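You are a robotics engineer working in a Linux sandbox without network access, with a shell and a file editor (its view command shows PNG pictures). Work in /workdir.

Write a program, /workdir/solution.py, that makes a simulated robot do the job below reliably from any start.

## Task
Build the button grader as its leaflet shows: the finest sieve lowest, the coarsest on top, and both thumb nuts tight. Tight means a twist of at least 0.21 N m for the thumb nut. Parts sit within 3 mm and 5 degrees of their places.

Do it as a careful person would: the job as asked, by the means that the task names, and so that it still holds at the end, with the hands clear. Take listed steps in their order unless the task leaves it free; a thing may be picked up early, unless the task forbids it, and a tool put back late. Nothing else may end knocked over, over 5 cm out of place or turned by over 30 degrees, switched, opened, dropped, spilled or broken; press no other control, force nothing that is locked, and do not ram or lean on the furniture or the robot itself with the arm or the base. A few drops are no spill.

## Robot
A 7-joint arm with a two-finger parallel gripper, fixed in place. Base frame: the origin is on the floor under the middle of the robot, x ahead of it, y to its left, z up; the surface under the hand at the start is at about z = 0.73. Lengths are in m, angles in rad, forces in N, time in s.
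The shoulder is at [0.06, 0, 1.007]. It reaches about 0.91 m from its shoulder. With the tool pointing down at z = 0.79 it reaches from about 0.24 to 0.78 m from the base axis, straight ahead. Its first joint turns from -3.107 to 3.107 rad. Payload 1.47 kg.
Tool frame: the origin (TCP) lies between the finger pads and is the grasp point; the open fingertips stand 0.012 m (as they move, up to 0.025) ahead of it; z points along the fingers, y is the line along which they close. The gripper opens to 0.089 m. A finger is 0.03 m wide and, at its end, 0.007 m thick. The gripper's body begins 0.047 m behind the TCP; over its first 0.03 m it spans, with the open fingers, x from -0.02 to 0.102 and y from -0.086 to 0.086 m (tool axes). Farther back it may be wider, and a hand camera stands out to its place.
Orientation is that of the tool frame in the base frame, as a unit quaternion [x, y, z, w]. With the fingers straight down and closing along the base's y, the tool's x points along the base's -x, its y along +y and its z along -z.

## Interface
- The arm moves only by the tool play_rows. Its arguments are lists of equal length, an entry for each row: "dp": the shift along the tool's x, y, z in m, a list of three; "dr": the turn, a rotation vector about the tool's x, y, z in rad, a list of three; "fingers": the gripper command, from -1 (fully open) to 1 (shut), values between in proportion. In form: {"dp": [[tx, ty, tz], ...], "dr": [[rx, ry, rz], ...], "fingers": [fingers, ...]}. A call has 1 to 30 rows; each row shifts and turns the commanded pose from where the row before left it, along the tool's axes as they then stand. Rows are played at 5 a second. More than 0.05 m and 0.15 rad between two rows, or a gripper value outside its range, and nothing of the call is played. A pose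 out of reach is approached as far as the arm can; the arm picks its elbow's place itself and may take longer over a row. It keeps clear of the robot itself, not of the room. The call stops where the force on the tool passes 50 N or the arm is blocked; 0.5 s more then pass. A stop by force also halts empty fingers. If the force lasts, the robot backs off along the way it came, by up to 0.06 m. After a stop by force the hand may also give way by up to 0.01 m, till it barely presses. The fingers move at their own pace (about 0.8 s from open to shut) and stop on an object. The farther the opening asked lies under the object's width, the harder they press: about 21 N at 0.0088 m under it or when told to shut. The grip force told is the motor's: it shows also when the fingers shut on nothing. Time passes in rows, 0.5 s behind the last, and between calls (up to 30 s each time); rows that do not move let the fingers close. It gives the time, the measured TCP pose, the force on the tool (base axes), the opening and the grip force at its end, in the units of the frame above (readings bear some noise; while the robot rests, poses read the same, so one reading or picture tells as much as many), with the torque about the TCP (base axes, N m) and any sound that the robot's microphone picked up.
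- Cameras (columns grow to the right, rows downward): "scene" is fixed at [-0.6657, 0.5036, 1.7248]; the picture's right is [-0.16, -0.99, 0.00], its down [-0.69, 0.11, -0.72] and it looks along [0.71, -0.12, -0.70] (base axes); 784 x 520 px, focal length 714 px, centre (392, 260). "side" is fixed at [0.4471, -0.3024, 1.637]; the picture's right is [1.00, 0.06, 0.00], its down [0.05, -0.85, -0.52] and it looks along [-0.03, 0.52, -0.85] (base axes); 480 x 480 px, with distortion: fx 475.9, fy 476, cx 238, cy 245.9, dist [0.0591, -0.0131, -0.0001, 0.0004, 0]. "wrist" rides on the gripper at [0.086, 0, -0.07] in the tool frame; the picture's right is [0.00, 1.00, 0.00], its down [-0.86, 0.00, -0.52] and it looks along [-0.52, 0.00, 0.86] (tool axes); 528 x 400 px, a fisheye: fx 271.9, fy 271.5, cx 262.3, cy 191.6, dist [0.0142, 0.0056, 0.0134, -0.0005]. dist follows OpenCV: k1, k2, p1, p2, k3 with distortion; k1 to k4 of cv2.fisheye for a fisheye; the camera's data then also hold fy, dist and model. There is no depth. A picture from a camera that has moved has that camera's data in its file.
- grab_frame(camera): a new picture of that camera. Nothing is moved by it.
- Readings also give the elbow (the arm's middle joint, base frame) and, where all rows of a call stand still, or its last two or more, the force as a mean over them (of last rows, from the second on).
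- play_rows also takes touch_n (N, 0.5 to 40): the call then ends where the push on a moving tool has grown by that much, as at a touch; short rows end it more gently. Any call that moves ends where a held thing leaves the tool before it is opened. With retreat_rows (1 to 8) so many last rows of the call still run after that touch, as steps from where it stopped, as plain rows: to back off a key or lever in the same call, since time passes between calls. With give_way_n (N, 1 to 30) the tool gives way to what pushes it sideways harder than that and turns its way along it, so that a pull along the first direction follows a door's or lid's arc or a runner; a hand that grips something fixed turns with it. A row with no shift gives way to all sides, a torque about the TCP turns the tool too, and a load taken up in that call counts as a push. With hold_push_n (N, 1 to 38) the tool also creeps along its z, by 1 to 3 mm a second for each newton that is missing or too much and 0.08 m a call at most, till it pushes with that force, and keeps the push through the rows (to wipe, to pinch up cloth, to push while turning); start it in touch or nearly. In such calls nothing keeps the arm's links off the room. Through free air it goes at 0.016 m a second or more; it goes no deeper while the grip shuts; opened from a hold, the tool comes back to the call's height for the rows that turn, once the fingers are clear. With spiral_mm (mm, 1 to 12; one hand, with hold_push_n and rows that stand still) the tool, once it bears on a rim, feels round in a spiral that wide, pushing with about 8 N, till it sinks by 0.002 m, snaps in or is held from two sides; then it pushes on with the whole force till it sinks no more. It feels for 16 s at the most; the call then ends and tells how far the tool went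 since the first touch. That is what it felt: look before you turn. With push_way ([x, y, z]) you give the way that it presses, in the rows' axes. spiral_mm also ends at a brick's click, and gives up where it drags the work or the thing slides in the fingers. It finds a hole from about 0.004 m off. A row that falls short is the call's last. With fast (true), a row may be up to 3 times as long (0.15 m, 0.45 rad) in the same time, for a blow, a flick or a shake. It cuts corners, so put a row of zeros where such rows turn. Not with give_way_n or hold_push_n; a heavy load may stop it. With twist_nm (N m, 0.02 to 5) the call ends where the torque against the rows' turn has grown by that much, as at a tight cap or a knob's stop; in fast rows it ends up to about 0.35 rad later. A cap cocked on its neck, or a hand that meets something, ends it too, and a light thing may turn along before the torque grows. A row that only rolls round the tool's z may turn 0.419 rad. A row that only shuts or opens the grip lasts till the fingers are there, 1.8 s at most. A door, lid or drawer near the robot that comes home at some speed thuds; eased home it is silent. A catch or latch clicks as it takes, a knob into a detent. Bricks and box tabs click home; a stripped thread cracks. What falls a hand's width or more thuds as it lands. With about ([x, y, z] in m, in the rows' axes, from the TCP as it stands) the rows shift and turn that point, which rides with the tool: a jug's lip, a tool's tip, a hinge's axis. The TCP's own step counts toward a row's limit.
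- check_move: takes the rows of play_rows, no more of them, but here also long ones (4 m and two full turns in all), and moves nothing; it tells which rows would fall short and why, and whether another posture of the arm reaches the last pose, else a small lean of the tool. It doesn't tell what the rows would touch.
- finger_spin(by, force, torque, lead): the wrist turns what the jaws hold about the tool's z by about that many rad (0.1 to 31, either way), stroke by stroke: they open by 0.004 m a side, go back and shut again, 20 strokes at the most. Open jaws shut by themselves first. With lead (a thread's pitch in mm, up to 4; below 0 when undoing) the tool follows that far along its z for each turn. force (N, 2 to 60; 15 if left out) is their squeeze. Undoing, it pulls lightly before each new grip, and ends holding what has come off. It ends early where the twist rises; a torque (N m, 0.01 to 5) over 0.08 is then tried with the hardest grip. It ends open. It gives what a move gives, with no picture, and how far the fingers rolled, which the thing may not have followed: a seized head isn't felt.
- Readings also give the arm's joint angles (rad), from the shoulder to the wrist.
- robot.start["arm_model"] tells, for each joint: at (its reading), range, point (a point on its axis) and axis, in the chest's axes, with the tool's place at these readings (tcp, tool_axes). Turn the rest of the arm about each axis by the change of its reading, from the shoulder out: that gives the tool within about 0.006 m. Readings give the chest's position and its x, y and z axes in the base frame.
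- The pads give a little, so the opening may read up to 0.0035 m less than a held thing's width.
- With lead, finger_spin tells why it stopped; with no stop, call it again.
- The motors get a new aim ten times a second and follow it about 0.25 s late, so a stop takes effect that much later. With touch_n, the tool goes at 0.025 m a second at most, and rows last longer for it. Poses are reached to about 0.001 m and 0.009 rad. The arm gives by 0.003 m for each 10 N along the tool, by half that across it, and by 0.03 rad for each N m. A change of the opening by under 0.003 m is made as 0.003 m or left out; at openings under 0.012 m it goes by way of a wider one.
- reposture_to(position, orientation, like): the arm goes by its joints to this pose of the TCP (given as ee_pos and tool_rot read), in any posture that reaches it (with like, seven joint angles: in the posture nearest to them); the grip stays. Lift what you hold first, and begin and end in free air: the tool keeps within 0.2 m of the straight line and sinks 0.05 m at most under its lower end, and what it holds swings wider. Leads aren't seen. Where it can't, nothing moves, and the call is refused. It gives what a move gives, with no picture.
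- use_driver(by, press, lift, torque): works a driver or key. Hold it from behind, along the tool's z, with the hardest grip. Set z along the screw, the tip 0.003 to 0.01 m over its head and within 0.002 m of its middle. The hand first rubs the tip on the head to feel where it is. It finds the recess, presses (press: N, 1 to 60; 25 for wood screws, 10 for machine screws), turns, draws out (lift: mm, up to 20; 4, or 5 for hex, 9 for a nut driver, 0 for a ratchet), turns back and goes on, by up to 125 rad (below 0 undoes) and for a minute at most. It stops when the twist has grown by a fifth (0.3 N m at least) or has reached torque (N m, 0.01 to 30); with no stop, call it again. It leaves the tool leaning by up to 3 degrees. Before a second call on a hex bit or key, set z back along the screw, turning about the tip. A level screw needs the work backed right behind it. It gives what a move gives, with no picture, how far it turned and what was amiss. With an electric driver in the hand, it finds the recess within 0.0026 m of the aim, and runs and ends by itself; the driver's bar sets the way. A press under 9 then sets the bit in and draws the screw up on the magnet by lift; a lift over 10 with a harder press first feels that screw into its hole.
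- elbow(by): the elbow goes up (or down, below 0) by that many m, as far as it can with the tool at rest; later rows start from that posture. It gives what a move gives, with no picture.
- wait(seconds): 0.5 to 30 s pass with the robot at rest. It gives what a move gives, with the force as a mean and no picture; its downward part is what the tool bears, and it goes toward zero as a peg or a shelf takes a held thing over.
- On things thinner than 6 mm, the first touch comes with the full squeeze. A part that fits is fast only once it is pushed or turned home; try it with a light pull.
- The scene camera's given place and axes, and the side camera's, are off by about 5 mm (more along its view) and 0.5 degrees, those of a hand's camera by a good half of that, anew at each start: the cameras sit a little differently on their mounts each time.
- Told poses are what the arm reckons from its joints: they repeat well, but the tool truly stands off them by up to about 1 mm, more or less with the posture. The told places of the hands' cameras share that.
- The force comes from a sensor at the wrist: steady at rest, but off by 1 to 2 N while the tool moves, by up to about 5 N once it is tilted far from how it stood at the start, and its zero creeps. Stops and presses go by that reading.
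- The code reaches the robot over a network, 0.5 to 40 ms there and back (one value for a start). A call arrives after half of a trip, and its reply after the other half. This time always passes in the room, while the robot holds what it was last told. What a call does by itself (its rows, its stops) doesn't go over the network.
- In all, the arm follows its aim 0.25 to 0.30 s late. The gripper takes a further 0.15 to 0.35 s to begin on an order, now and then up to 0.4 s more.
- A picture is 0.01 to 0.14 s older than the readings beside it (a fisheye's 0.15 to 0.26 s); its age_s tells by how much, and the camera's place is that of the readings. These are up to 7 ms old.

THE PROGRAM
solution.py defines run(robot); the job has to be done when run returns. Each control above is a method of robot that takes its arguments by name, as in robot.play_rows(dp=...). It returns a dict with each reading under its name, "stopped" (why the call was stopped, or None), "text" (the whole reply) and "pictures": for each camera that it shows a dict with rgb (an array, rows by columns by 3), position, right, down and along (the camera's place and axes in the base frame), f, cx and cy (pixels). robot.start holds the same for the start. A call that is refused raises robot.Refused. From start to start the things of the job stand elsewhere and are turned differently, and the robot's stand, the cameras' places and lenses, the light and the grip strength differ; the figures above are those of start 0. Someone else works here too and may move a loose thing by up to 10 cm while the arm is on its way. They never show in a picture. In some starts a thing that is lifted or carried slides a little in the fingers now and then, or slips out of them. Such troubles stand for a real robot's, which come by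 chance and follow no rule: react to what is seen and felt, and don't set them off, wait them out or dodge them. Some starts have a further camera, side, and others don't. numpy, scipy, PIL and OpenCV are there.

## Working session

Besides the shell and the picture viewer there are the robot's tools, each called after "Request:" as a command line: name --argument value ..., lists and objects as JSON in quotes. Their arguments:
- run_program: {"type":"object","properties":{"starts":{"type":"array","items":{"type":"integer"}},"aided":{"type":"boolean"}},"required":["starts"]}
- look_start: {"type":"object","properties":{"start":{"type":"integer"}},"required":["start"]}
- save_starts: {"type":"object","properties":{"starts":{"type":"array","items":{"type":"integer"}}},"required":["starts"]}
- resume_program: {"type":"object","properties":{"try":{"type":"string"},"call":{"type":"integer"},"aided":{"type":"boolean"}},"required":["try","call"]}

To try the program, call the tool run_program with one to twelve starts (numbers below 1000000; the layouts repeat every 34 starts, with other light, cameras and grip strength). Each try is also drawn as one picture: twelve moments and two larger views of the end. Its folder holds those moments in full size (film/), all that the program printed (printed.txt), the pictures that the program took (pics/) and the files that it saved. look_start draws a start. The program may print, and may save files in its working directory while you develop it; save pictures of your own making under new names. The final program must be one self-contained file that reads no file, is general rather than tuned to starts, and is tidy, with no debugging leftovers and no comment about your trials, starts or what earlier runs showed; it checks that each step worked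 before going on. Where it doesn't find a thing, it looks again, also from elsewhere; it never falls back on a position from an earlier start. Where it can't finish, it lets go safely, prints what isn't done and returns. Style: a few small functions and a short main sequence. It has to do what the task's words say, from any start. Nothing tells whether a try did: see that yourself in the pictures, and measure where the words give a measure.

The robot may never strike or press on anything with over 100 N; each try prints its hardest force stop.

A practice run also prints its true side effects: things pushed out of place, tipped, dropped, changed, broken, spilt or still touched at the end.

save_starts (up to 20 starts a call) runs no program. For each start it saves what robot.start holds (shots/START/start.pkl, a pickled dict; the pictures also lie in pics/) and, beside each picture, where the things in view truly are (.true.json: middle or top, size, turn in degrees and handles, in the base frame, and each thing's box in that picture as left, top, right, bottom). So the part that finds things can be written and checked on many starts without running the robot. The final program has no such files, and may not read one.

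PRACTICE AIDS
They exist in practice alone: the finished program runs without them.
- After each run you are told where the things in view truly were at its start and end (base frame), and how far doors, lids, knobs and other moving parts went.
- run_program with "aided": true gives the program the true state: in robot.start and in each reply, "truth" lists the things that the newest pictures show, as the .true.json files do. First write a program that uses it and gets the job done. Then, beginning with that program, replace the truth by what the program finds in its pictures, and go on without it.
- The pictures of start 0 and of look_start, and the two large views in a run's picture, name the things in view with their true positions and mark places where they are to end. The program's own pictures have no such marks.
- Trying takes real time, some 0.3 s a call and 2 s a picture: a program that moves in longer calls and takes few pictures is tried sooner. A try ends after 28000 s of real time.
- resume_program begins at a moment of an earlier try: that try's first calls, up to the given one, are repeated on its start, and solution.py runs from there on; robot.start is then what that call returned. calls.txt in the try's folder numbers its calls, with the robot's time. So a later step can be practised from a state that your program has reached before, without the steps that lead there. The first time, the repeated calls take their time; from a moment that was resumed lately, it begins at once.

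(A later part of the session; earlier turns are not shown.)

```bash
cd /workdir; ls; ls src dev runs; wc -l src/*; cat src/p1_base.py
```

```text
dev
pics
runs
shots
solution.py
src
start0
dev:
a.png
aided1.py
all.txt
b.png
build.py
c.png
c1.py
dbg.py
fix0.npy
g1.py
g1b.py
g2.py
g3.py
gather.py
geo.py
lib0.py
lib1.py
mont.py
sc0.png
sc12.png
sc18.png
sc24.png
sc30.png
sc6.png
stats.py
t1.py
t2.py
t3.py
t4.py
t5.py
t6.py
tv.py
tw.py
v1.py
v2.py
v3.py
v4.py
v5.py

runs:
003_start0
004_start0
006_start0
007_start0
008_start0
009_start0
010_start10
010_start13
010_start22
010_start23
010_start24
010_start26
011_start11
011_start16
011_start20
011_start22
011_start23
011_start24
011_start26
011_start9

src:
p1_base.py
p2_vision.py
p3_arm.py
p4_world.py
p5_find.py
p6_handle.py
  142 src/p1_base.py
  209 src/p2_vision.py
  119 src/p3_arm.py
  124 src/p4_world.py
  189 src/p5_find.py
  290 src/p6_handle.py
 1073 total
"""Builds the button grader: pan, sieves from fine to coarse, cover, clamp bar, collars and thumb nuts.

Things are found by matching their outlines to pictures of the wrist camera. Poses are 4 x 4 matrices in the base frame.
"""
import functools
import itertools

import cv2
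import numpy as np
from numpy.linalg import inv, norm
from scipy.spatial.transform import Rotation

X, Y, Z = np.eye(3)
MM, DEG = 0.001, np.pi / 180
TABLE = 0.730
RANDOM = np.random.default_rng(0)


# ---------------------------------------------------------------- geometry

def pose(place=(0, 0, 0), turn=(0, 0, 0)):
    """One pose or many, from places and rotation vectors."""
    place, turn = np.broadcast_arrays(np.asarray(place, float), np.asarray(turn, float))
    frame = np.tile(np.eye(4), place.shape[:-1] + (1, 1))
    frame[..., :3, 3] = place
    frame[..., :3, :3] = Rotation.from_rotvec(turn.reshape(-1, 3).copy()).as_matrix().reshape(place.shape + (3,))
    return frame


def spin(angle, axis=Z):
    return pose(turn=np.multiply.outer(angle, axis))


def nudge(steps):
    return pose(steps[..., :3], steps[..., 3:6])


def at(frame):
    return frame[..., :3, 3]


def moved(frame, points):
    return points @ np.swapaxes(frame[..., :3, :3], -1, -2) + frame[..., None, :3, 3]


def grid(*axes):
    return np.stack(np.meshgrid(*axes, indexing="ij"), -1).reshape(-1, len(axes))


def wrap(angle):
    return (angle + np.pi) % (2 * np.pi) - np.pi


def ramp(value, zero, one):
    return np.clip((value - zero) / (one - zero), 0, 1)


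class Shape:
    """A rigid body of tubes (bore, radius, bottom, top, x) and boxes (half length, half width, bottom, top), in mm."""

    def __init__(self, tubes=(), boxes=()):
        self.tubes, self.boxes = np.reshape(tubes, (-1, 5)) * MM, np.reshape(boxes, (-1, 4)) * MM
        lines = []
        for bore, radius, bottom, top, x in self.tubes:
            for r, z in itertools.product([bore, radius] if bore else [radius], [bottom, top]):
                angle = np.linspace(0, 2 * np.pi, int(np.clip(r / MM * 2, 12, 40)) + 1)
                r /= np.cos(angle[1] / 2)
                lines.append(np.stack([x + r * np.cos(angle), r * np.sin(angle), z + 0 * angle], 1))
        for length, width, bottom, top in self.boxes:
            for a, b in itertools.combinations(grid([-length, length], [-width, width], [bottom, top]), 2):
                if np.count_nonzero(a != b) == 1:
                    lines.append(np.linspace(a, b, int(np.clip(norm(a - b) / (8 * MM), 2, 24)) + 1))
        self.points = np.vstack([(line[1:] + line[:-1]) / 2 for line in lines])
        self.steps = np.vstack([line[1:] - line[:-1] for line in lines])
        flanks = []
        for _, radius, bottom, top, x in self.tubes:
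            count = int(np.clip((top - bottom) / (4 * MM), 1, 12))
            step = (top - bottom) / count
            flanks += [(x, side * radius, bottom + (k + 0.5) * step, step) for k in range(count) for side in (-1, 1)]
        self.flanks = np.reshape(flanks, (-1, 4))
        self.size = norm(self.points, axis=1).max()

    def outline(self, eyes):
        """For each eye: points on the creases and the silhouette, the edge's piece at each, and which are in sight."""
        x, radius, z, step = self.flanks.T
        dx, dy = eyes[:, :1] - x, eyes[:, 1:2]
        angle = np.arctan2(dy, dx) + np.arccos(np.clip(radius / np.hypot(dx, dy), -1, 1))
        flank = np.stack([x + radius * np.cos(angle), radius * np.sin(angle), z + 0 * angle], -1)
        points = np.concatenate([np.broadcast_to(self.points, (len(eyes),) + self.points.shape), flank], 1)
        steps = np.vstack([self.steps, np.outer(step, Z)])
        return points, steps, ~self.blocks(points, eyes[:, None])

    def blocks(self, points, eyes, skin=0.15 * MM):
        """Whether the body stands between the points and the eyes."""
        px, py, pz = np.moveaxis(points, -1, 0).astype(np.float32)
        dx, dy, dz = np.moveaxis(eyes - points + 1e-9, -1, 0).astype(np.float32)

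        def span(start, way, low, high):
            a, b = (float(low + skin) - start) / way, (float(high - skin) - start) / way
            return np.maximum(np.minimum(a, b), 0), np.maximum(a, b)

        blocked = np.zeros(dx.shape, bool)
        for bore, radius, bottom, top, x in self.tubes.tolist():
            first, last = span(pz, dz, bottom, top)
            nearest = np.clip(-((px - x) * dx + py * dy) / (dx * dx + dy * dy), first, last)
            entry, leaving, least = ((px - x + t * dx) ** 2 + (py + t * dy) ** 2 for t in (first, last, nearest))
            blocked |= (last > first) & (least < (radius - skin) ** 2) & (np.maximum(entry, leaving) > (bore + skin) ** 2)
        for length, width, bottom, top in self.boxes:
            first, last = zip(span(px, dx, -length, length), span(py, dy, -width, width), span(pz, dz, bottom, top))
            blocked |= np.min(last, 0) > np.max(first, 0)
        return blocked

    def distance(self, points):
        """From the body, with its bores filled, to the points; below zero inside."""
        x, y, z = np.moveaxis(points, -1, 0)
        solids = [(np.hypot(x - middle, y) - radius, bottom, top) for _, radius, bottom, top, middle in self.tubes]
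        solids += [(np.maximum(abs(x) - length, abs(y) - width), bottom, top) for length, width, bottom, top in self.boxes]
        gaps = [(aside, np.maximum(bottom - z, z - top)) for aside, bottom, top in solids]
        return np.min([np.where((a > 0) & (b > 0), np.hypot(a, b), np.maximum(a, b)) for a, b in gaps], 0)


# Origins: the middle of each loose part, the middle of the base's and the board's underside, the middle of the leaflet's foot.
POST = 74
RING = [(47.7, 50, -7, 14, 0), (41.6, 47.2, -14, -6, 0)]
SIEVE = Shape(RING)
PAN = Shape(RING + [(0, 46, -13, -12, 0)])
COVER = Shape([(0, 50, -7, -3.7, 0), (0, 47.2, -14, -7, 0), (0, 15.5, -3.7, 13.6, 0)])
BAR = Shape([(0, 4.4, 6.9, 7, x) for x in (-POST, POST)], [(90, 13, -7, 7)])
COLLAR = Shape([(4.6, 11, -8, 8, 0)])
NUT = Shape([(0, 14.6, -4.3, 9.2, 0), (4.4, 7.5, -10, -4.3, 0)])
BASE = Shape([(48, 53, 13.3, 20.3, 0)] + [(0, 7.5, 13.3, 171, x) for x in (-POST, POST)]
             + [(0, 4, 171, 214, x) for x in (-POST, POST)], [(95, 62.5, 0, 13.3)])
BOARD = Shape(boxes=[(420, 160, 0, 9)])
LEAFLET = Shape(boxes=[(210, 1, 6, 306)])
REST = Shape(boxes=[(7, 22, -19, -7)])


def fingertip(opening):
    """How far the fingertips stand ahead of the TCP."""
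    return np.interp(opening, [0, 0.018, 0.031, 0.044, 0.067, 0.089], [0.024, 0.025, 0.0245, 0.0234, 0.0192, 0.012])
```

```bash
cd /workdir; cat src/p2_vision.py
```

```text
# ---------------------------------------------------------------- vision

HUES = {"red": (2, 11, 0.4), "orange": (25, 8, 0.55), "yellow": (46, 8, 0.55), "green": (132, 22, 0.35),
        "blue": (220, 22, 0.35), "brass": (62, 34, 0.58)}  # hue, its range, least saturation


def sample(image, uv):
    flat = uv.reshape(-1, uv.shape[-2], 2).astype(np.float32)
    return cv2.remap(image, flat, None, cv2.INTER_LINEAR).reshape(uv.shape[:-1] + image.shape[2:])


class Picture:
    """A picture of the wrist camera. All share one correction of the camera's told place and one white balance."""

    correction = np.eye(4)
    balance = np.ones(3, np.float32)

    def __init__(self, data, hand, opening):
        self.lens, self.hand, self.fields = data, hand, {}
        self.rgb = cv2.GaussianBlur(data["rgb"].astype(np.float32), (0, 0), 0.6)
        axes = Rotation.from_matrix(np.column_stack([data["right"], data["down"], data["along"]]))
        self.told = pose(data["position"], axes.as_rotvec())
        free = np.zeros(self.rgb.shape[:2], np.uint8)
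        cv2.circle(free, (round(data["cx"]), round(data["cy"])), 295, 1, -1)
        free[345:] = 0
        for side, (thick, near, far) in itertools.product((-1, 1), [(7, 0, 20), (13, 17, 50), (60, 48, 90)]):
            corners = grid([-15, 15], [0, thick], [-far, -near]) * MM + [0, opening / 2, fingertip(opening)]
            uv = self.project(moved(hand, corners * [1, side, 1]))
            cv2.fillConvexPoly(free, cv2.convexHull(uv.round().astype(np.int32)), 0)
        self.free = cv2.erode(free, np.ones((7, 7)), borderValue=0).astype(np.float32)

    @property
    def camera(self):
        return self.told @ Picture.correction

    def project(self, points, frame=np.eye(4), camera=None):
        x, y, z = np.moveaxis(moved(inv(self.camera if camera is None else camera) @ frame, points), -1, 0)
        aside = np.hypot(x, y) + 1e-9
        angle = np.minimum(np.arctan2(aside, z), 1.5)
        scale = angle * np.polyval([*self.lens["dist"][::-1], 1], angle * angle) / aside
        return np.stack([self.lens["f"] * scale * x + self.lens["cx"], self.lens["fy"] * scale * y + self.lens["cy"]], -1)

    def tint(self, colour):
        """How well each pixel fits the colour, from 0 to 1."""
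        if colour not in self.fields:
            rgb = self.rgb * Picture.balance
            hue, saturation, value = np.moveaxis(cv2.cvtColor(rgb, cv2.COLOR_RGB2HSV), -1, 0)
            usual = float(np.median(rgb.min(2)[self.free > 0]))
            if colour in HUES:
                middle, spread, least = HUES[colour]
                fit = ramp(abs((hue - middle + 180) % 360 - 180), spread + 4, spread - 2) * ramp(saturation, least - 0.08, least + 0.08)
            elif colour == "white":
                fit = ramp(rgb.min(2) / usual, 1.15, 1.6) * ramp(saturation, 0.32, 0.22)
            else:
                fit = ramp(value / usual, 0.95, 0.7) * ramp(saturation, 0.4, 0.25)
            self.fields[colour] = (fit * self.free).astype(np.float32)
        return self.fields[colour]

    def edges(self, colour, blur):
        """The edges' normals as vectors of twice their angle, blurred; with a hue, only edges beside that hue."""
        if (colour, blur) not in self.fields:
            if blur:
                field = cv2.GaussianBlur(self.edges(colour, 0), (0, 0), blur) * (2.5 * blur)
            else:
                gx, gy = (cv2.Sobel(self.rgb, -1, *order) / 8 for order in [(1, 0), (0, 1)])
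                strength = np.sqrt((gx * gx + gy * gy).mean(2)) + 1e-3
                thin = cv2.Canny((gx * 8).astype(np.int16), (gy * 8).astype(np.int16), 8, 14, L2gradient=True) > 0
                weight = thin * self.free / (strength * (strength + 0.03 * float(np.median(self.rgb))))
                if colour in HUES:
                    weight *= cv2.dilate(self.tint(colour), np.ones((7, 7)))
                field = np.dstack([(gx * gx - gy * gy).mean(2), 2 * (gx * gy).mean(2)]) * weight[..., None]
            self.fields[colour, blur] = field
        return self.fields[colour, blur]

    def trace(self, shape, poses, screens=()):
        """The shape's outline at each pose: its points, their pixels and normals, and the length in sight at each."""
        points, steps, seen = shape.outline(moved(inv(poses), at(self.camera)[None])[:, 0])
        uv = self.project(points, poses)
        along = self.project(points + 0.1 * steps, poses) - uv
        length = norm(along, axis=-1) + 1e-9
        for screen, place in screens:
            seen &= ~screen.blocks(moved(inv(place) @ poses, points), at(inv(place) @ self.camera))
        return points, uv, along[..., ::-1] * [1, -1] / length[..., None], 10 * length * seen * (sample(self.free, uv) > 0.5)


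def support(shape, colour, poses, pictures, blur=1.0, screens=()):
    """For each pose: the length of outline that lies on edges in the pictures, and the length in sight."""
    found = length = 0
    for picture in pictures:
        _, uv, normal, piece = picture.trace(shape, poses, screens)
        field, nx, ny = sample(picture.edges(colour, blur), uv), normal[..., 0], normal[..., 1]
        found = found + (piece * np.minimum(field[..., 0] * (nx * nx - ny * ny) + field[..., 1] * 2 * nx * ny, 1)).sum(1)
        length = length + piece.sum(1)
    return found, length


def search(shape, colour, guesses, spread, pictures, screens=(), rounds=14, coarse=4.0):
    """The pose that explains the most edges: the guesses are varied ever less, and ever fewer of them kept."""
    poses = np.array(guesses)
    if len(poses) > 300:
        batches = [support(shape, colour, batch, pictures, coarse, screens) for batch in np.array_split(poses, len(poses) // 300)]
        poses = poses[np.argsort(np.concatenate([0.2 * length - found for found, length in batches]))[:150]]
    for done in np.linspace(0, 1, rounds):
        blur = float(max(1, 2 ** round(np.log2(coarse) * (1 - 1.3 * done))))
        steps = RANDOM.normal(size=(len(poses), max(200 // len(poses), 6), 6)) * spread * 0.08 ** done
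        steps[:, 0] = 0
        trials = poses[:, None] @ nudge(steps * RANDOM.uniform(0.3, 1, steps.shape[:2] + (1,)))
        found, length = support(shape, colour, trials.reshape(-1, 4, 4), pictures, blur, screens)
        score = (found - 0.2 * length).reshape(len(poses), -1)
        kept = np.argsort(-score.max(1))[:max(2, int(len(poses) * 0.8))]
        poses = trials[kept, score.argmax(1)[kept]]
    return poses[0]


def edge_offsets(picture, uv, normal, reach):
    """How far along each normal the nearest clear edge lies, and how far that is to be trusted."""
    along = np.arange(-reach - 1, reach + 1.1, 0.25)
    profile = sample(picture.rgb, uv[:, None] + normal[:, None] * along[:, None])
    slope = norm(profile[:, 6:] - profile[:, :-6], axis=2)
    before, middle, after, along = slope[:, :-2], slope[:, 1:-1], slope[:, 2:], along[4:-4]
    peaks = middle * (middle >= before) * (middle > after)
    best = np.arange(len(uv)), np.argmax(peaks * np.exp(-2 * (along / reach) ** 2), 1)
    shift = 0.125 * (before - after)[best] / np.minimum((before - 2 * middle + after)[best], -1e-6)
    return along[best[1]] + shift, peaks[best] ** 2 / (peaks[best] ** 2 + 30 ** 2)


def polish(bodies, place, spread, pictures, screens=(), reach=2.0, calibrate=False):
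    """Least squares of the outlines' distances to edges. The bodies are (shape, pose on the place) and move as one."""
    spread = np.r_[spread, np.repeat([4 * MM, 0.7 * DEG], 3) * calibrate]
    free = np.flatnonzero(spread)
    change, correction = np.zeros(12), Picture.correction
    for _ in range(6):
        tries = change + np.vstack([np.zeros(12), 1e-3 * np.diag(spread)[free]])
        places, corrections = place @ nudge(tries), correction @ nudge(tries[:, 6:])
        Picture.correction = corrections[0]
        matrix, pull = np.eye(len(free)), -change[free] / spread[free]
        for picture, (shape, offset) in itertools.product(pictures, bodies):
            others = [*screens, *((other, places[0] @ where) for other, where in bodies if where is not offset)]
            points, uv, normal, piece = (a[0] for a in picture.trace(shape, places[:1] @ offset, others))
            seen = piece > 0.3
            if seen.any():
                miss, trust = edge_offsets(picture, uv[seen], normal[seen], reach)
                shifted = picture.project(points[seen], places[1:] @ offset, picture.told @ corrections[1:])
                slopes = ((shifted - uv[seen]) * normal[seen]).sum(2) / 1e-3
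                weight = trust * np.minimum(piece[seen], 6) / 3 / (1 + (3 * miss / reach) ** 2) ** 2
                matrix, pull = matrix + slopes * weight @ slopes.T, pull + slopes @ (weight * miss)
        change[free] += np.linalg.solve(matrix, pull) * spread[free]
    return place @ nudge(change)


def blobs(colour, radii, pictures, frame, half, screens=()):
    """Places on the frame's plane where an annulus of the colour stands out from its surroundings, with their contrast."""
    cell = 2.5 * MM
    xs, ys = (np.arange(-h, h, cell) for h in half)
    points = moved(frame, grid(xs, ys, [0])).reshape(len(xs), len(ys), 3)
    total = seen = 0
    for picture in pictures:
        uv, eye = picture.project(points), at(picture.camera)
        tint, weight = sample(picture.tint(colour), uv), norm(points - eye, axis=2) ** -4
        lit = tint > 0.02
        for shape, place in screens:
            local = moved(inv(place), points[lit])
            weight[lit] *= ~shape.blocks(local, at(inv(place) @ picture.camera)) & (shape.distance(local) > 3 * MM)
        total, seen = total + weight * tint, seen + weight * sample(picture.free, uv)
    inner, outer = radii
    span = np.arange(-round(1.7 * outer / cell) - 1, round(1.7 * outer / cell) + 2) * cell
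    away = np.hypot(span, span[:, None])
    part, around = (away >= inner) & (away <= outer), (away > max(1.3 * outer, outer + 6 * MM)) & (away <= span[-1])
    contrast = cv2.filter2D(total / (seen + 1e-9), -1, part / part.sum() - around / around.sum())
    peaks = (contrast == cv2.dilate(contrast, (away <= 1.5 * outer).astype(np.uint8))) & (contrast > 0.08)
    return sorted(zip(contrast[peaks], points[peaks]), key=lambda peak: -peak[0])


def quality(shape, colour, place, pictures, screens=()):
    """The share of the outline that lies on edges."""
    found, length = support(shape, colour, place[None], pictures, 1.0, screens)
    return found[0] / max(length[0], 40)


def mesh_turn(place, pictures):
    """By how much a sieve's wires are turned from the axes of its pose, within 45 degrees."""
    span = np.arange(-38, 38, 0.5) * MM
    points, angles, energy = grid(span, span, [-12 * MM]), np.arange(0, 180, 0.5) * DEG, 0
    for picture in pictures:
        uv = picture.project(points, place).reshape(len(span), len(span), 2)
        grey = sample(picture.rgb, uv).mean(2)
        wires = np.clip(grey - cv2.GaussianBlur(grey, (0, 0), 4), -25, 25) * sample(picture.free, uv)
        seen = (norm(points[:, :2], axis=1) < 38 * MM) & ~SIEVE.blocks(points, at(inv(place) @ picture.camera))
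        strips = (np.stack([np.cos(angles), np.sin(angles)], 1) @ points[seen, :2].T / 0.0007 + 60).astype(int)
        energy = energy + np.array([(np.bincount(strip, wires.ravel()[seen]) ** 2).sum() for strip in strips])
    energy = energy.reshape(2, -1).sum(0)
    return wrap(4 * angles[np.argmax(sum(np.roll(energy, shift) for shift in range(-3, 4)))]) / 4


def label_turn(place, colour, pictures, screens):
    """The quarter turn that brings the -y axis of a sieve's pose to its label, or None while that is unseen."""
    angle, z = grid(np.linspace(-14, 14, 9) * DEG, np.linspace(0, 7, 4) * MM).T
    patch, pale = np.stack([0.05 * np.sin(angle), -0.05 * np.cos(angle), z], 1), np.zeros(4)
    for quarter, picture in itertools.product(range(4), pictures):
        side = place @ spin(quarter * np.pi / 2)
        way, uv = at(inv(side) @ picture.camera) + 0.05 * Y, picture.project(patch, side)[None]
        seen = sample(picture.free, uv)[0] > 0.5
        for shape, where in screens:
            seen &= ~shape.blocks(moved(inv(where) @ side, patch), at(inv(where) @ picture.camera))
        if -way[1] > 0.2 * norm(way) and seen.mean() > 0.6:
            pale[quarter] = max(pale[quarter], 1 - sample(picture.tint(colour), uv)[0, seen].mean())
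    return np.argmax(pale) * np.pi / 2 if pale.max() > 0.65 else None
```

```bash
cd /workdir; cat src/p3_arm.py src/p4_world.py
```

```text
# ---------------------------------------------------------------- the arm

SHOULDER = np.array([0.06, 0, 1.007])
CAMERA = np.array([0.086, 0, -0.07])


class Trouble(Exception):
    """A step didn't work, and may be tried again."""


class Lost(Exception):
    """The job can't be finished."""


def tool(yaw, lean=0.0, place=(0, 0, 0)):
    """Fingers down and the camera looking along yaw; a lean above zero lowers the camera."""
    return pose(place) @ spin(yaw) @ np.diag([-1.0, 1, -1, 1]) @ spin(lean, -Y)


def lifted(frame, height):
    return pose(np.multiply.outer(height, Z)) @ frame


def tilt(frame):
    return np.arccos(np.clip(frame[..., 2, 2], -1, 1))


def bearing(places):
    return np.arctan2(places[..., 1], places[..., 0] - SHOULDER[0])


def attitude(hands):
    """The hand's lean as a level rotation vector, and its roll from the middle of the last joint's range."""
    axis = np.cross(-Z, hands[..., :3, 2])
    lean = axis / (norm(axis, axis=-1, keepdims=True) + 1e-9) * (np.pi - tilt(hands))[..., None]
    upright = pose(turn=-lean) @ hands
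    return lean, wrap(np.arctan2(upright[..., 1, 0], upright[..., 0, 0]) - bearing(at(hands)))


def reachable(hands):
    way = hands[..., :3, 2]
    wrist = at(hands) - 0.247 * way - SHOULDER
    stretch = np.hypot((wrist * way).sum(-1), norm(np.cross(wrist, way), axis=-1) - 0.076)
    return (stretch < 0.638) & (stretch > 0.24) & (abs(attitude(hands)[1]) < 2.7)


def between(start, end, step):
    """Poses after start, up to end; the hand turns the way that its last joint can."""
    (lean, roll), places = attitude(np.array([start, end])), at(np.array([start, end]))
    yaw = roll + bearing(places) - np.pi
    if abs(wrap(yaw[1] - yaw[0])) < 0.3:
        yaw[1] = yaw[0] + wrap(yaw[1] - yaw[0])
    count = int(max(norm(places[1] - places[0]) / step, (abs(yaw[1] - yaw[0]) + norm(lean[1] - lean[0])) / 0.14)) + 1
    place, lean, yaw = (np.linspace(*ends, count + 1)[1:] for ends in (places, lean, yaw))
    return pose(place, lean) @ tool(yaw)


def hand_spheres(opening):
    """Spheres (x, y, z, radius) in the tool frame that stand for the fingers, the gripper, the camera and the wrist."""
    tip, half = fingertip(opening) / MM, opening / 2 / MM
    side = [(x, half + y, tip - z, 0) for x in (-15, -7.5, 0, 7.5, 15) for y, z in [(0, 0), (7, 0), (7, 8), (0, 17), (13, 17), (13, 30)]]
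    side += [(-8, half + 10, tip - 47, 9), (8, half + 10, tip - 47, 9), (0, half + 27, tip - 66, 15), (0, half / 2 + 45, -75, 15),
             (0, 11, -66, 20), (0, 34, -66, 20), (0, 20, -100, 32)]
    middle = [(0, 0, z, 44) for z in (-140, -180, -220, -260)]
    middle += [(-42, 0, -122, 26), (93, 0, -81, 21), (68, 0, -98, 10), (50, 0, -112, 10)]
    return np.vstack([side, np.multiply(side, [1, -1, 1, 1]), middle]) * MM


class Arm:
    def __init__(self, robot):
        self.robot, self.state = robot, robot.start
        self.aim, self.fingers = self.hand, -1.0

    @property
    def hand(self):
        return pose(self.state["ee_pos"], Rotation.from_quat(self.state["tool_rot"]).as_rotvec())

    @property
    def opening(self):
        return self.state["width"]

    def rows(self, poses):
        steps = inv([self.aim, *poses[:-1]]) @ poses
        turns = Rotation.from_matrix(steps[:, :3, :3]).as_rotvec()
        return {"dp": at(steps).tolist(), "dr": turns.tolist(), "fingers": [self.fingers] * len(poses)}

    def can_follow(self, poses):
        few = poses[np.unique(np.linspace(0, len(poses) - 1, 30).round().astype(int))]
        return not self.robot.check_move(**self.rows(few)).get("would fall short")

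    def play(self, poses, **options):
        """Follows the poses; tells whether it came to the last one."""
        for first in range(0, len(poses), 30):
            batch = np.array(poses[first:first + 30])
            self.state, self.aim = self.robot.play_rows(**self.rows(batch), **options), batch[-1]
            if self.state["stopped"] or norm(at(self.hand) - at(self.aim)) > 8 * MM:
                self.aim = self.hand
                return False
        return True

    def move(self, goal, step=0.03, **options):
        return self.play([*between(self.aim, goal, step), goal], **options)

    def trim(self, goal):
        """Small moves till the hand reads as at the goal."""
        self.move(goal, 0.01)
        for _ in range(5):
            if norm((at(self.hand) - at(goal))[:2]) > 0.45 * MM:
                self.aim = self.hand
                self.move(goal)

    def grip(self, opening):
        self.fingers = float(np.clip(1 - opening / 0.0444, -1, 1))
        self.play([self.aim] * 3)

    def picture(self):
        return Picture(self.robot.grab_frame(camera="wrist")["pictures"]["wrist"], self.hand, self.opening)


# ---------------------------------------------------------------- the things on the table

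class Thing:
    """Its seat is its place in the finished grader, in the base's axes, and it meets the grader a way (entry) above that."""

    def __init__(self, name, shape, colour=None, seat=(0, 0, 0), entry=0):
        self.name, self.shape, self.colour = name, shape, colour
        self.seat, self.entry = pose(np.multiply(seat, MM)), entry * MM
        self.pose, self.placed, self.not_at = None, False, []


def leaflet_parts():
    """The parts in the leaflet's order; the sieves go from the 10 mm mesh to the 25 mm mesh."""
    sieves = enumerate(["blue", "green", "yellow", "orange", "red"])
    return [Thing("catch pan", PAN, "white", (0, 0, 30), 7),
            *(Thing(colour + " sieve", SIEVE, colour, (0, 0, 51 + 21 * k), 7) for k, colour in sieves),
            Thing("cover", COVER, "black", (0, 0, 156), 7),
            Thing("clamp bar", BAR, None, (0, 0, 178), 43),
            *(Thing(side + " collar", COLLAR, "white", (x, 0, 193), 29) for side, x in [("right", POST), ("left", -POST)]),
            *(Thing(side + " thumb nut", NUT, "brass", (x, 0, 211), 13) for side, x in [("right", POST), ("left", -POST)])]


class Bench:
    """The arm, where the things are known to be, and what the hand holds."""

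    def __init__(self, robot):
        self.arm, self.parts = Arm(robot), leaflet_parts()
        self.base, self.board, self.leaflet = Thing("base", BASE), Thing("board", BOARD), Thing("leaflet", LEAFLET)
        self.rests = [Thing("rest", REST), Thing("rest", REST)]  # the bar waits on them
        self.held = self.grip = None  # the held part, and the hand's pose in that part's axes

    def things(self, but=()):
        everything = [self.base, self.board, self.leaflet, *self.rests, *self.parts]
        return [thing for thing in everything if thing.pose is not None and thing is not self.held and thing not in but]

    def screens(self, but=()):
        """What may hide a thing from the camera."""
        screens = [(thing.shape, thing.pose) for thing in self.things([self.board, *self.rests, *but])]
        return screens + [(self.held.shape, self.arm.hand @ inv(self.grip))] if self.held and self.held not in but else screens

    def clearance(self, frames, spheres, but=()):
        """For each frame: the least gap from its spheres to the table, the things and the bounds of the work space."""
        points = moved(frames, spheres[:, :3])
        gaps = np.minimum(points[..., 2] - TABLE, 1.45 - points[..., 2])
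        if self.board.pose is not None:
            gaps = np.minimum(gaps, 0.63 - abs(moved(inv(self.board.pose), points)[..., 0]))
        for thing in self.things(but):
            near = norm(points - at(thing.pose), axis=-1) < thing.shape.size + 0.07
            gaps[near] = np.minimum(gaps[near], thing.shape.distance(moved(inv(thing.pose), points[near])))
        return (gaps - spheres[:, 3]).min(-1)

    def load(self):
        """The spheres of the hand and of what it holds."""
        spheres = hand_spheres(self.arm.opening)
        if self.held:
            spheres = np.vstack([spheres, np.pad(moved(inv(self.grip), self.held.shape.points[::2]), [(0, 0), (0, 1)])])
        return spheres

    def ground(self, place):
        on_board = self.board.shape.distance(moved(inv(self.board.pose), (place * [1, 1, 0] + Z * TABLE)[None]))[0] < 1e-4
        return TABLE + on_board * BOARD.boxes[0, 3]


def routes(bench, start, goal):
    """Corners of ways to the goal: up, across to a via point, up or down there, across and down. Low and short ways first."""
    front = at(bench.base.pose @ pose([0, -0.13, 0]))
    inward = [SHOULDER + (at(end) - SHOULDER) * 0.8 for end in (start, goal)]
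    found = []
    for height, via, turned in itertools.product(np.arange(0.8, 1.13, 0.025), [at(goal), at(start), front, *inward], [goal, start]):
        first, second = (max(end[2, 3], height) for end in (start, goal))
        corners = np.array([start, start, turned, turned, goal, goal])
        corners[2:4, :2, 3], corners[1:5, 2, 3] = via[:2], [first, first, second, second]
        legs = norm(np.diff(at(corners), axis=0), axis=1)
        found.append((legs @ (1 + 8 * (corners[1:, 2, 3] - TABLE) * bool(bench.held)) + 0.01 * height, corners))
    return [corners for _, corners in sorted(found, key=lambda entry: entry[0])]


def plan_way(bench, goal, checks=6):
    """The rows of a free way to the goal, or None."""
    arm, spheres, tried = bench.arm, bench.load(), set()
    margin = min(9 * MM, *(bench.clearance(np.array([arm.aim, goal]), spheres) - MM))
    for corners in routes(bench, arm.aim, goal):
        key = corners.round(4).tobytes()
        if key in tried or not reachable(corners[2:]).all():
            continue
        tried.add(key)
        legs = [(a, b) for a, b in zip(corners, corners[1:]) if not np.allclose(a, b)] or [(goal, goal)]
        level = [between(a, b, 0.012) for a, b in legs if not np.allclose(a[:2], b[:2])]
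        if all((bench.clearance(leg, spheres) > 10 * MM).all() for leg in level):
            rows = np.vstack([[*between(a, b, 0.035), b] for a, b in legs])
            if (bench.clearance(rows, spheres) > margin).all():
                if arm.can_follow(rows):
                    return rows
                checks -= 1
                if not checks:
                    break
    return None


def travel(bench, goals):
    """Goes to the first of the goals that has a free way; tells which."""
    for number, goal in enumerate(goals[:12]):
        rows = plan_way(bench, goal)
        if rows is not None:
            if not bench.arm.play(rows):
                raise Trouble(bench.arm.state["stopped"] or "the arm fell short")
            return number
    raise Trouble("no free way")


def look(bench, target, offset):
    """A picture of the target, from as near to the offset as the hand can get."""
    count = 4000
    eyes = target + offset + RANDOM.normal(size=(count, 3)) * RANDOM.uniform(0, 0.1, (count, 1))
    lean = RANDOM.uniform(-35, 25, count) * DEG
    hands = tool(RANDOM.uniform(-np.pi, np.pi, count), lean, eyes) @ pose(-CAMERA)
    x, y, z = (moved(inv(hands), target[None])[:, 0] - CAMERA).T
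    cost = norm(eyes - target - offset, axis=1) / 0.02 + abs(attitude(hands)[1] - attitude(bench.arm.aim)[1]) / 2 + abs(lean)
    good = np.flatnonzero(reachable(hands) & (abs(np.arctan2(-x, z) - 20 * DEG) < 9 * DEG) & (abs(y / z) < 0.5) & (z > 0.13))
    good = good[bench.clearance(hands[good], bench.load()) > 20 * MM]
    travel(bench, hands[good[np.argsort(cost[good])]])
    return bench.arm.picture()
```

```bash
cd /workdir; cat src/p5_find.py
```

```text
# ---------------------------------------------------------------- finding things

ALONE = np.eye(4)
FLAT = np.array([15 * MM, 15 * MM, 0, 0, 0, 8 * DEG])  # how far a thing that lies flat may be off
BLOB = {SIEVE: (0.04, 0.052), PAN: (0, 0.05), COVER: (0, 0.05), COLLAR: (0, 0.011), NUT: (0, 0.015)}
CLEAR = {SIEVE: 0.25, PAN: 0.35, COVER: 0.35, BAR: 0.35, COLLAR: 0.35, NUT: 0.27, BASE: 0.35}  # least quality of a true match


def around(place, far, step, turns):
    """Poses on a level grid round the place."""
    span = np.arange(-far, far + step / 2, step)
    x, y, turn = grid(span, span, turns).T
    return place @ pose(np.stack([x, y, 0 * x], 1), np.outer(turn, Z))


def level(place):
    """The pose, turned upright."""
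    return pose(at(place), Z * np.arctan2(place[1, 0] - place[0, 1], place[0, 0] + place[1, 1]))


def find_base(bench):
    """Looks down at the table, here and to both sides, till the base is seen."""
    arm = bench.arm
    arm.move(lifted(arm.aim, 1.1 - arm.aim[2, 3]))
    for side in bearing(at(arm.aim)) + np.array([0, -35, 35, -70, 70, -105]) * DEG:
        if abs(side) < 100 * DEG:
            arm.move(tool(side + np.pi, -25 * DEG, spin(side)[:3, 0] * 0.48 + Z * 1.2) @ pose(-CAMERA))
            pictures = [arm.picture()]
            spots = blobs("white", (0, 0.08), pictures, pose(Z * (TABLE + 0.022)), (0.8, 0.8))[:10]
            guesses = [pose(spot - Z * 0.013, Z * yaw) for _, spot in spots for yaw in np.arange(0, np.pi, np.pi / 12)]
            base = search(BASE, None, guesses, FLAT, pictures) if guesses else None
            if guesses and quality(BASE, None, base, pictures) > 0.42:
                bench.base.pose = base if base[:3, 1] @ at(base) > 0 else base @ spin(np.pi)
                return
    raise Trouble("the base isn't to be seen")


def overview(bench, stray=0.0):
    """Pictures from above the left, the middle and the right of the board; stray varies the viewpoints."""
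    pictures, frame = [], bench.base.pose if bench.board.pose is None else bench.board.pose @ pose(0.05 * Y)
    for x in sorted([-0.28, 0, 0.3], key=lambda x: x * at(inv(frame) @ bench.arm.aim)[0], reverse=True):
        eye, lean = np.array([x, 0, 1.13 - frame[2, 3]]) + stray * RANDOM.uniform(-1, 1, 3) * [1, 1, 0.2], -20 * DEG - 3 * stray
        travel(bench, [frame @ tool(-np.pi / 2, lean, eye * [k, 1, 1] + (k - 1) * 0.3 * Y) @ pose(-CAMERA) for k in (1, 0.8, 0.6)])
        pictures.append(bench.arm.picture())
    return pictures


def calibrate(bench):
    """Corrects the camera's place from views all round the base, then finds the board and the leaflet."""
    base, pictures = bench.base, []
    for roll, lean in np.array([(100, -10), (50, 0), (-50, 0), (-100, -10)]) * DEG:
        hand = tool(bearing(at(base.pose)) + np.pi + roll, lean, at(base.pose) + Z * 0.09) @ pose([0.155, 0, -0.257] - CAMERA)
        inward = (SHOULDER - at(base.pose)) * [1, 1, 0]
        travel(bench, [pose(inward * share) @ hand for share in np.arange(0, 0.4, 0.06)])
        pictures.append(bench.arm.picture())
    pictures += overview(bench)
    base.pose = search(BASE, None, [base.pose], FLAT, pictures)
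    for reach in (6, 3, 2, 1.5):
        base.pose = polish([(BASE, ALONE)], base.pose, FLAT, pictures, reach=reach, calibrate=True)
    if quality(BASE, None, base.pose, pictures) < 0.45:
        raise Trouble("the views of the base don't agree")
    on_table = lifted(base.pose, TABLE - base.pose[2, 3])
    board = search(BOARD, None, around(on_table @ pose(-0.05 * Y), 0.12, 0.01, [0]), FLAT * [1, 1, 1, 1, 1, 0.3], pictures[4:])
    bench.board.pose = polish([(BOARD, ALONE)], board, FLAT, pictures)
    uv = pictures[5].project(grid(np.arange(-0.3, 0.3, 0.02), np.arange(-0.14, 0.14, 0.02), [0.009]), bench.board.pose)[None]
    grey = np.median(sample(pictures[5].rgb, uv)[0], 0)
    Picture.balance = grey.mean() / grey
    guesses = around(bench.board.pose @ pose(0.22 * Y), 0.16, 0.016, np.arange(-15, 16, 5) * DEG) @ spin(-30 * DEG, X)
    leaflet = search(LEAFLET, None, guesses, np.array([10 * MM, 10 * MM, 4 * MM, DEG, DEG, 2 * DEG]), pictures)
    bench.leaflet.pose = leaflet if quality(LEAFLET, None, leaflet, pictures) > 0.3 else None
    return pictures[4:]


def spot_bar(bench, last, pictures):
    """The bar mirrors the room and has no colour of its own: it is sought by its edges, ever wider round its last place."""
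    spread = np.array([8 * MM, 8 * MM, 6 * MM, 3 * DEG, 3 * DEG, 5 * DEG])
    low = lifted(level(last), TABLE + 0.022 - last[2, 3])
    for guesses in [last], around(low, 0.14, 0.01, np.arange(0, np.pi, np.pi / 18)):
        found = search(BAR, None, guesses, spread, pictures, bench.screens())
        if quality(BAR, None, found, pictures, bench.screens()) > 0.45:
            return found
    return None


def spot(bench, part, pictures):
    """The part's rough pose, on the table or on top of the grader, or None."""
    top = max([20 * MM] + [other.seat[2, 3] + 7 * MM for other in bench.parts if other.placed and other.shape not in (COLLAR, NUT)])
    planes = [(bench.board.pose @ pose([0, 0.06, 0.02]), (0.62, 0.27)), (lifted(bench.base.pose, top + 0.014), (0.12, 0.09))]
    spots = [spot for frame, half in planes for spot in blobs(part.colour, BLOB[part.shape], pictures, frame, half, bench.screens())]
    spots = [(contrast / 3 ** sum(norm(place - wrong) < 0.015 for wrong in part.not_at), place) for contrast, place in spots]
    spots = sorted(spots, key=lambda spot: -spot[0])[:3]
    if part.shape in (COLLAR, NUT) or not spots:
        return pose(spots[0][1]) if spots else None
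    spread = np.array([10 * MM, 10 * MM, 8 * MM, 4 * DEG, 4 * DEG, 0])
    found = search(part.shape, part.colour, [pose(place) for _, place in spots], spread, pictures, bench.screens())
    return found if quality(part.shape, part.colour, found, pictures, bench.screens()) > 0.6 * CLEAR[part.shape] else None


def survey(bench, pictures):
    """Finds the grader again, and roughly all parts that are still loose."""
    loose = [part for part in bench.parts if not part.placed]
    last = {part: part.pose for part in loose}
    for part in loose:
        part.pose = None
    find_grader(bench, pictures)
    for part in sorted(loose, key=lambda part: [SIEVE, COVER, PAN, BAR, NUT, COLLAR].index(part.shape)):
        if part.shape is BAR:
            part.pose = spot_bar(bench, bench.board.pose @ pose([0, -0.105, 0.028]) if last[part] is None else last[part], pictures)
            if part.pose is not None and bench.rests[0].pose is None:
                bench.rests[0].pose, bench.rests[1].pose = (part.pose @ pose(side * 0.045 * X) for side in (-1, 1))
        else:
            part.pose = spot(bench, part, pictures)


def find_grader(bench, pictures):
    """Measures the base afresh, as it is loose; what is on it goes along."""
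    base, placed = bench.base, [part for part in bench.parts if part.placed]
    on_studs = [part for part in placed if part.shape in (BAR, COLLAR)]
    screens = bench.screens([base])
    found = search(BASE, None, [base.pose], FLAT / 4, pictures, screens, rounds=6, coarse=2.0)
    if quality(BASE, None, found, pictures, screens) < CLEAR[BASE]:
        screens = bench.screens([base, *placed])
        found = search(BASE, None, around(base.pose, 0.11, 0.01, np.arange(-30, 31, 10) * DEG), FLAT / 2, pictures, screens)
        if quality(BASE, None, found, pictures, screens) < 0.8 * CLEAR[BASE]:
            raise Trouble("the base isn't to be seen")
    for refined in False, True:
        if refined:
            bodies = [(BASE, ALONE)] + [(part.shape, part.seat) for part in on_studs]
            found = polish(bodies, found, FLAT / 4, pictures, bench.screens([base, *on_studs]))
        for part in placed:
            part.pose = found @ inv(base.pose) @ part.pose
        base.pose = found


def freedom(shape, shift):
    """How far a part may be off along and about its axes, when its outline may be off by the shift."""
    turn = min(shift / shape.size, 0.35)
    return np.array([shift, shift, shift, 3 * turn if shape is BAR else turn, turn, turn if shape is BAR else 0])


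def measure(bench, part, pictures):
    """The part's pose from close pictures, whichever way it lies."""
    shape, screens, spread = part.shape, bench.screens([part]), freedom(part.shape, 6 * MM)
    turn, lean = grid(np.arange(12) * 30 * DEG, np.array([0, 35, 90, 180] if shape.size < 0.03 else [0, 15]) * DEG).T
    guesses = [part.pose] if shape is BAR else [part.pose, *pose(at(part.pose)) @ spin(turn) @ spin(lean, Y)]
    found = polish([(shape, ALONE)], search(shape, part.colour, guesses, spread, pictures, screens), spread, pictures, screens)
    if quality(shape, part.colour, found, pictures, screens) < CLEAR[shape]:
        part.not_at.append(at(part.pose))
        raise Trouble("it isn't where it was seen")
    if shape in (COLLAR, BAR) and found[2, 2] < 0:
        found = found @ spin(np.pi, X)
    if tilt(found) < (8 if shape is NUT else 3) * DEG:
        found, standing = level(found), bench.ground(at(found)) - shape.points[:, 2].min()
        found[2, 3] = standing if abs(found[2, 3] - standing) < 3 * MM else found[2, 3]
        return polish([(shape, ALONE)], found, spread * [1, 1, 0, 0, 0, 1], pictures, screens)
    return found if shape is BAR else pose(at(found), Z * np.arctan2(found[1, 2], found[0, 2])) @ spin(tilt(found), Y)


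def examine(bench, part):
    """Looks at the part from near and from several sides: two for a big one, more till a sieve's label shows."""
    pictures, small = [], part.shape.size < 0.03
    first = 1 if attitude(bench.arm.aim)[1] > 0 else -1
    for side in first * np.array([120, -120, 0, 180, 60, -60]) * DEG:
        offset = spin(bearing(at(part.pose)) + side)[:3, 0] * (0.1 if small else 0.14) + Z * (0.14 if small else 0.18)
        pictures.append(look(bench, at(part.pose), offset))
        if len(pictures) >= 2 + small:
            part.pose = measure(bench, part, pictures)
            if part.shape is not SIEVE:
                return
            part.pose = part.pose @ spin(mesh_turn(part.pose, pictures))
            turn = label_turn(part.pose, part.colour, pictures, bench.screens([part]))
            if turn is not None:
                part.pose = part.pose @ spin(turn)
                return


def locate(bench, part):
    """Finds the part exactly; where it isn't at its last place, the whole table is searched again from other viewpoints."""
    for attempt in range(5):
        if attempt or part.pose is None:
            survey(bench, overview(bench, 0.02 * attempt))
        if part.pose is not None:
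            try:
                return examine(bench, part)
            except Trouble as trouble:
                print(f"{part.name}: {trouble}; looking again")
    raise Lost("it isn't to be found")
```

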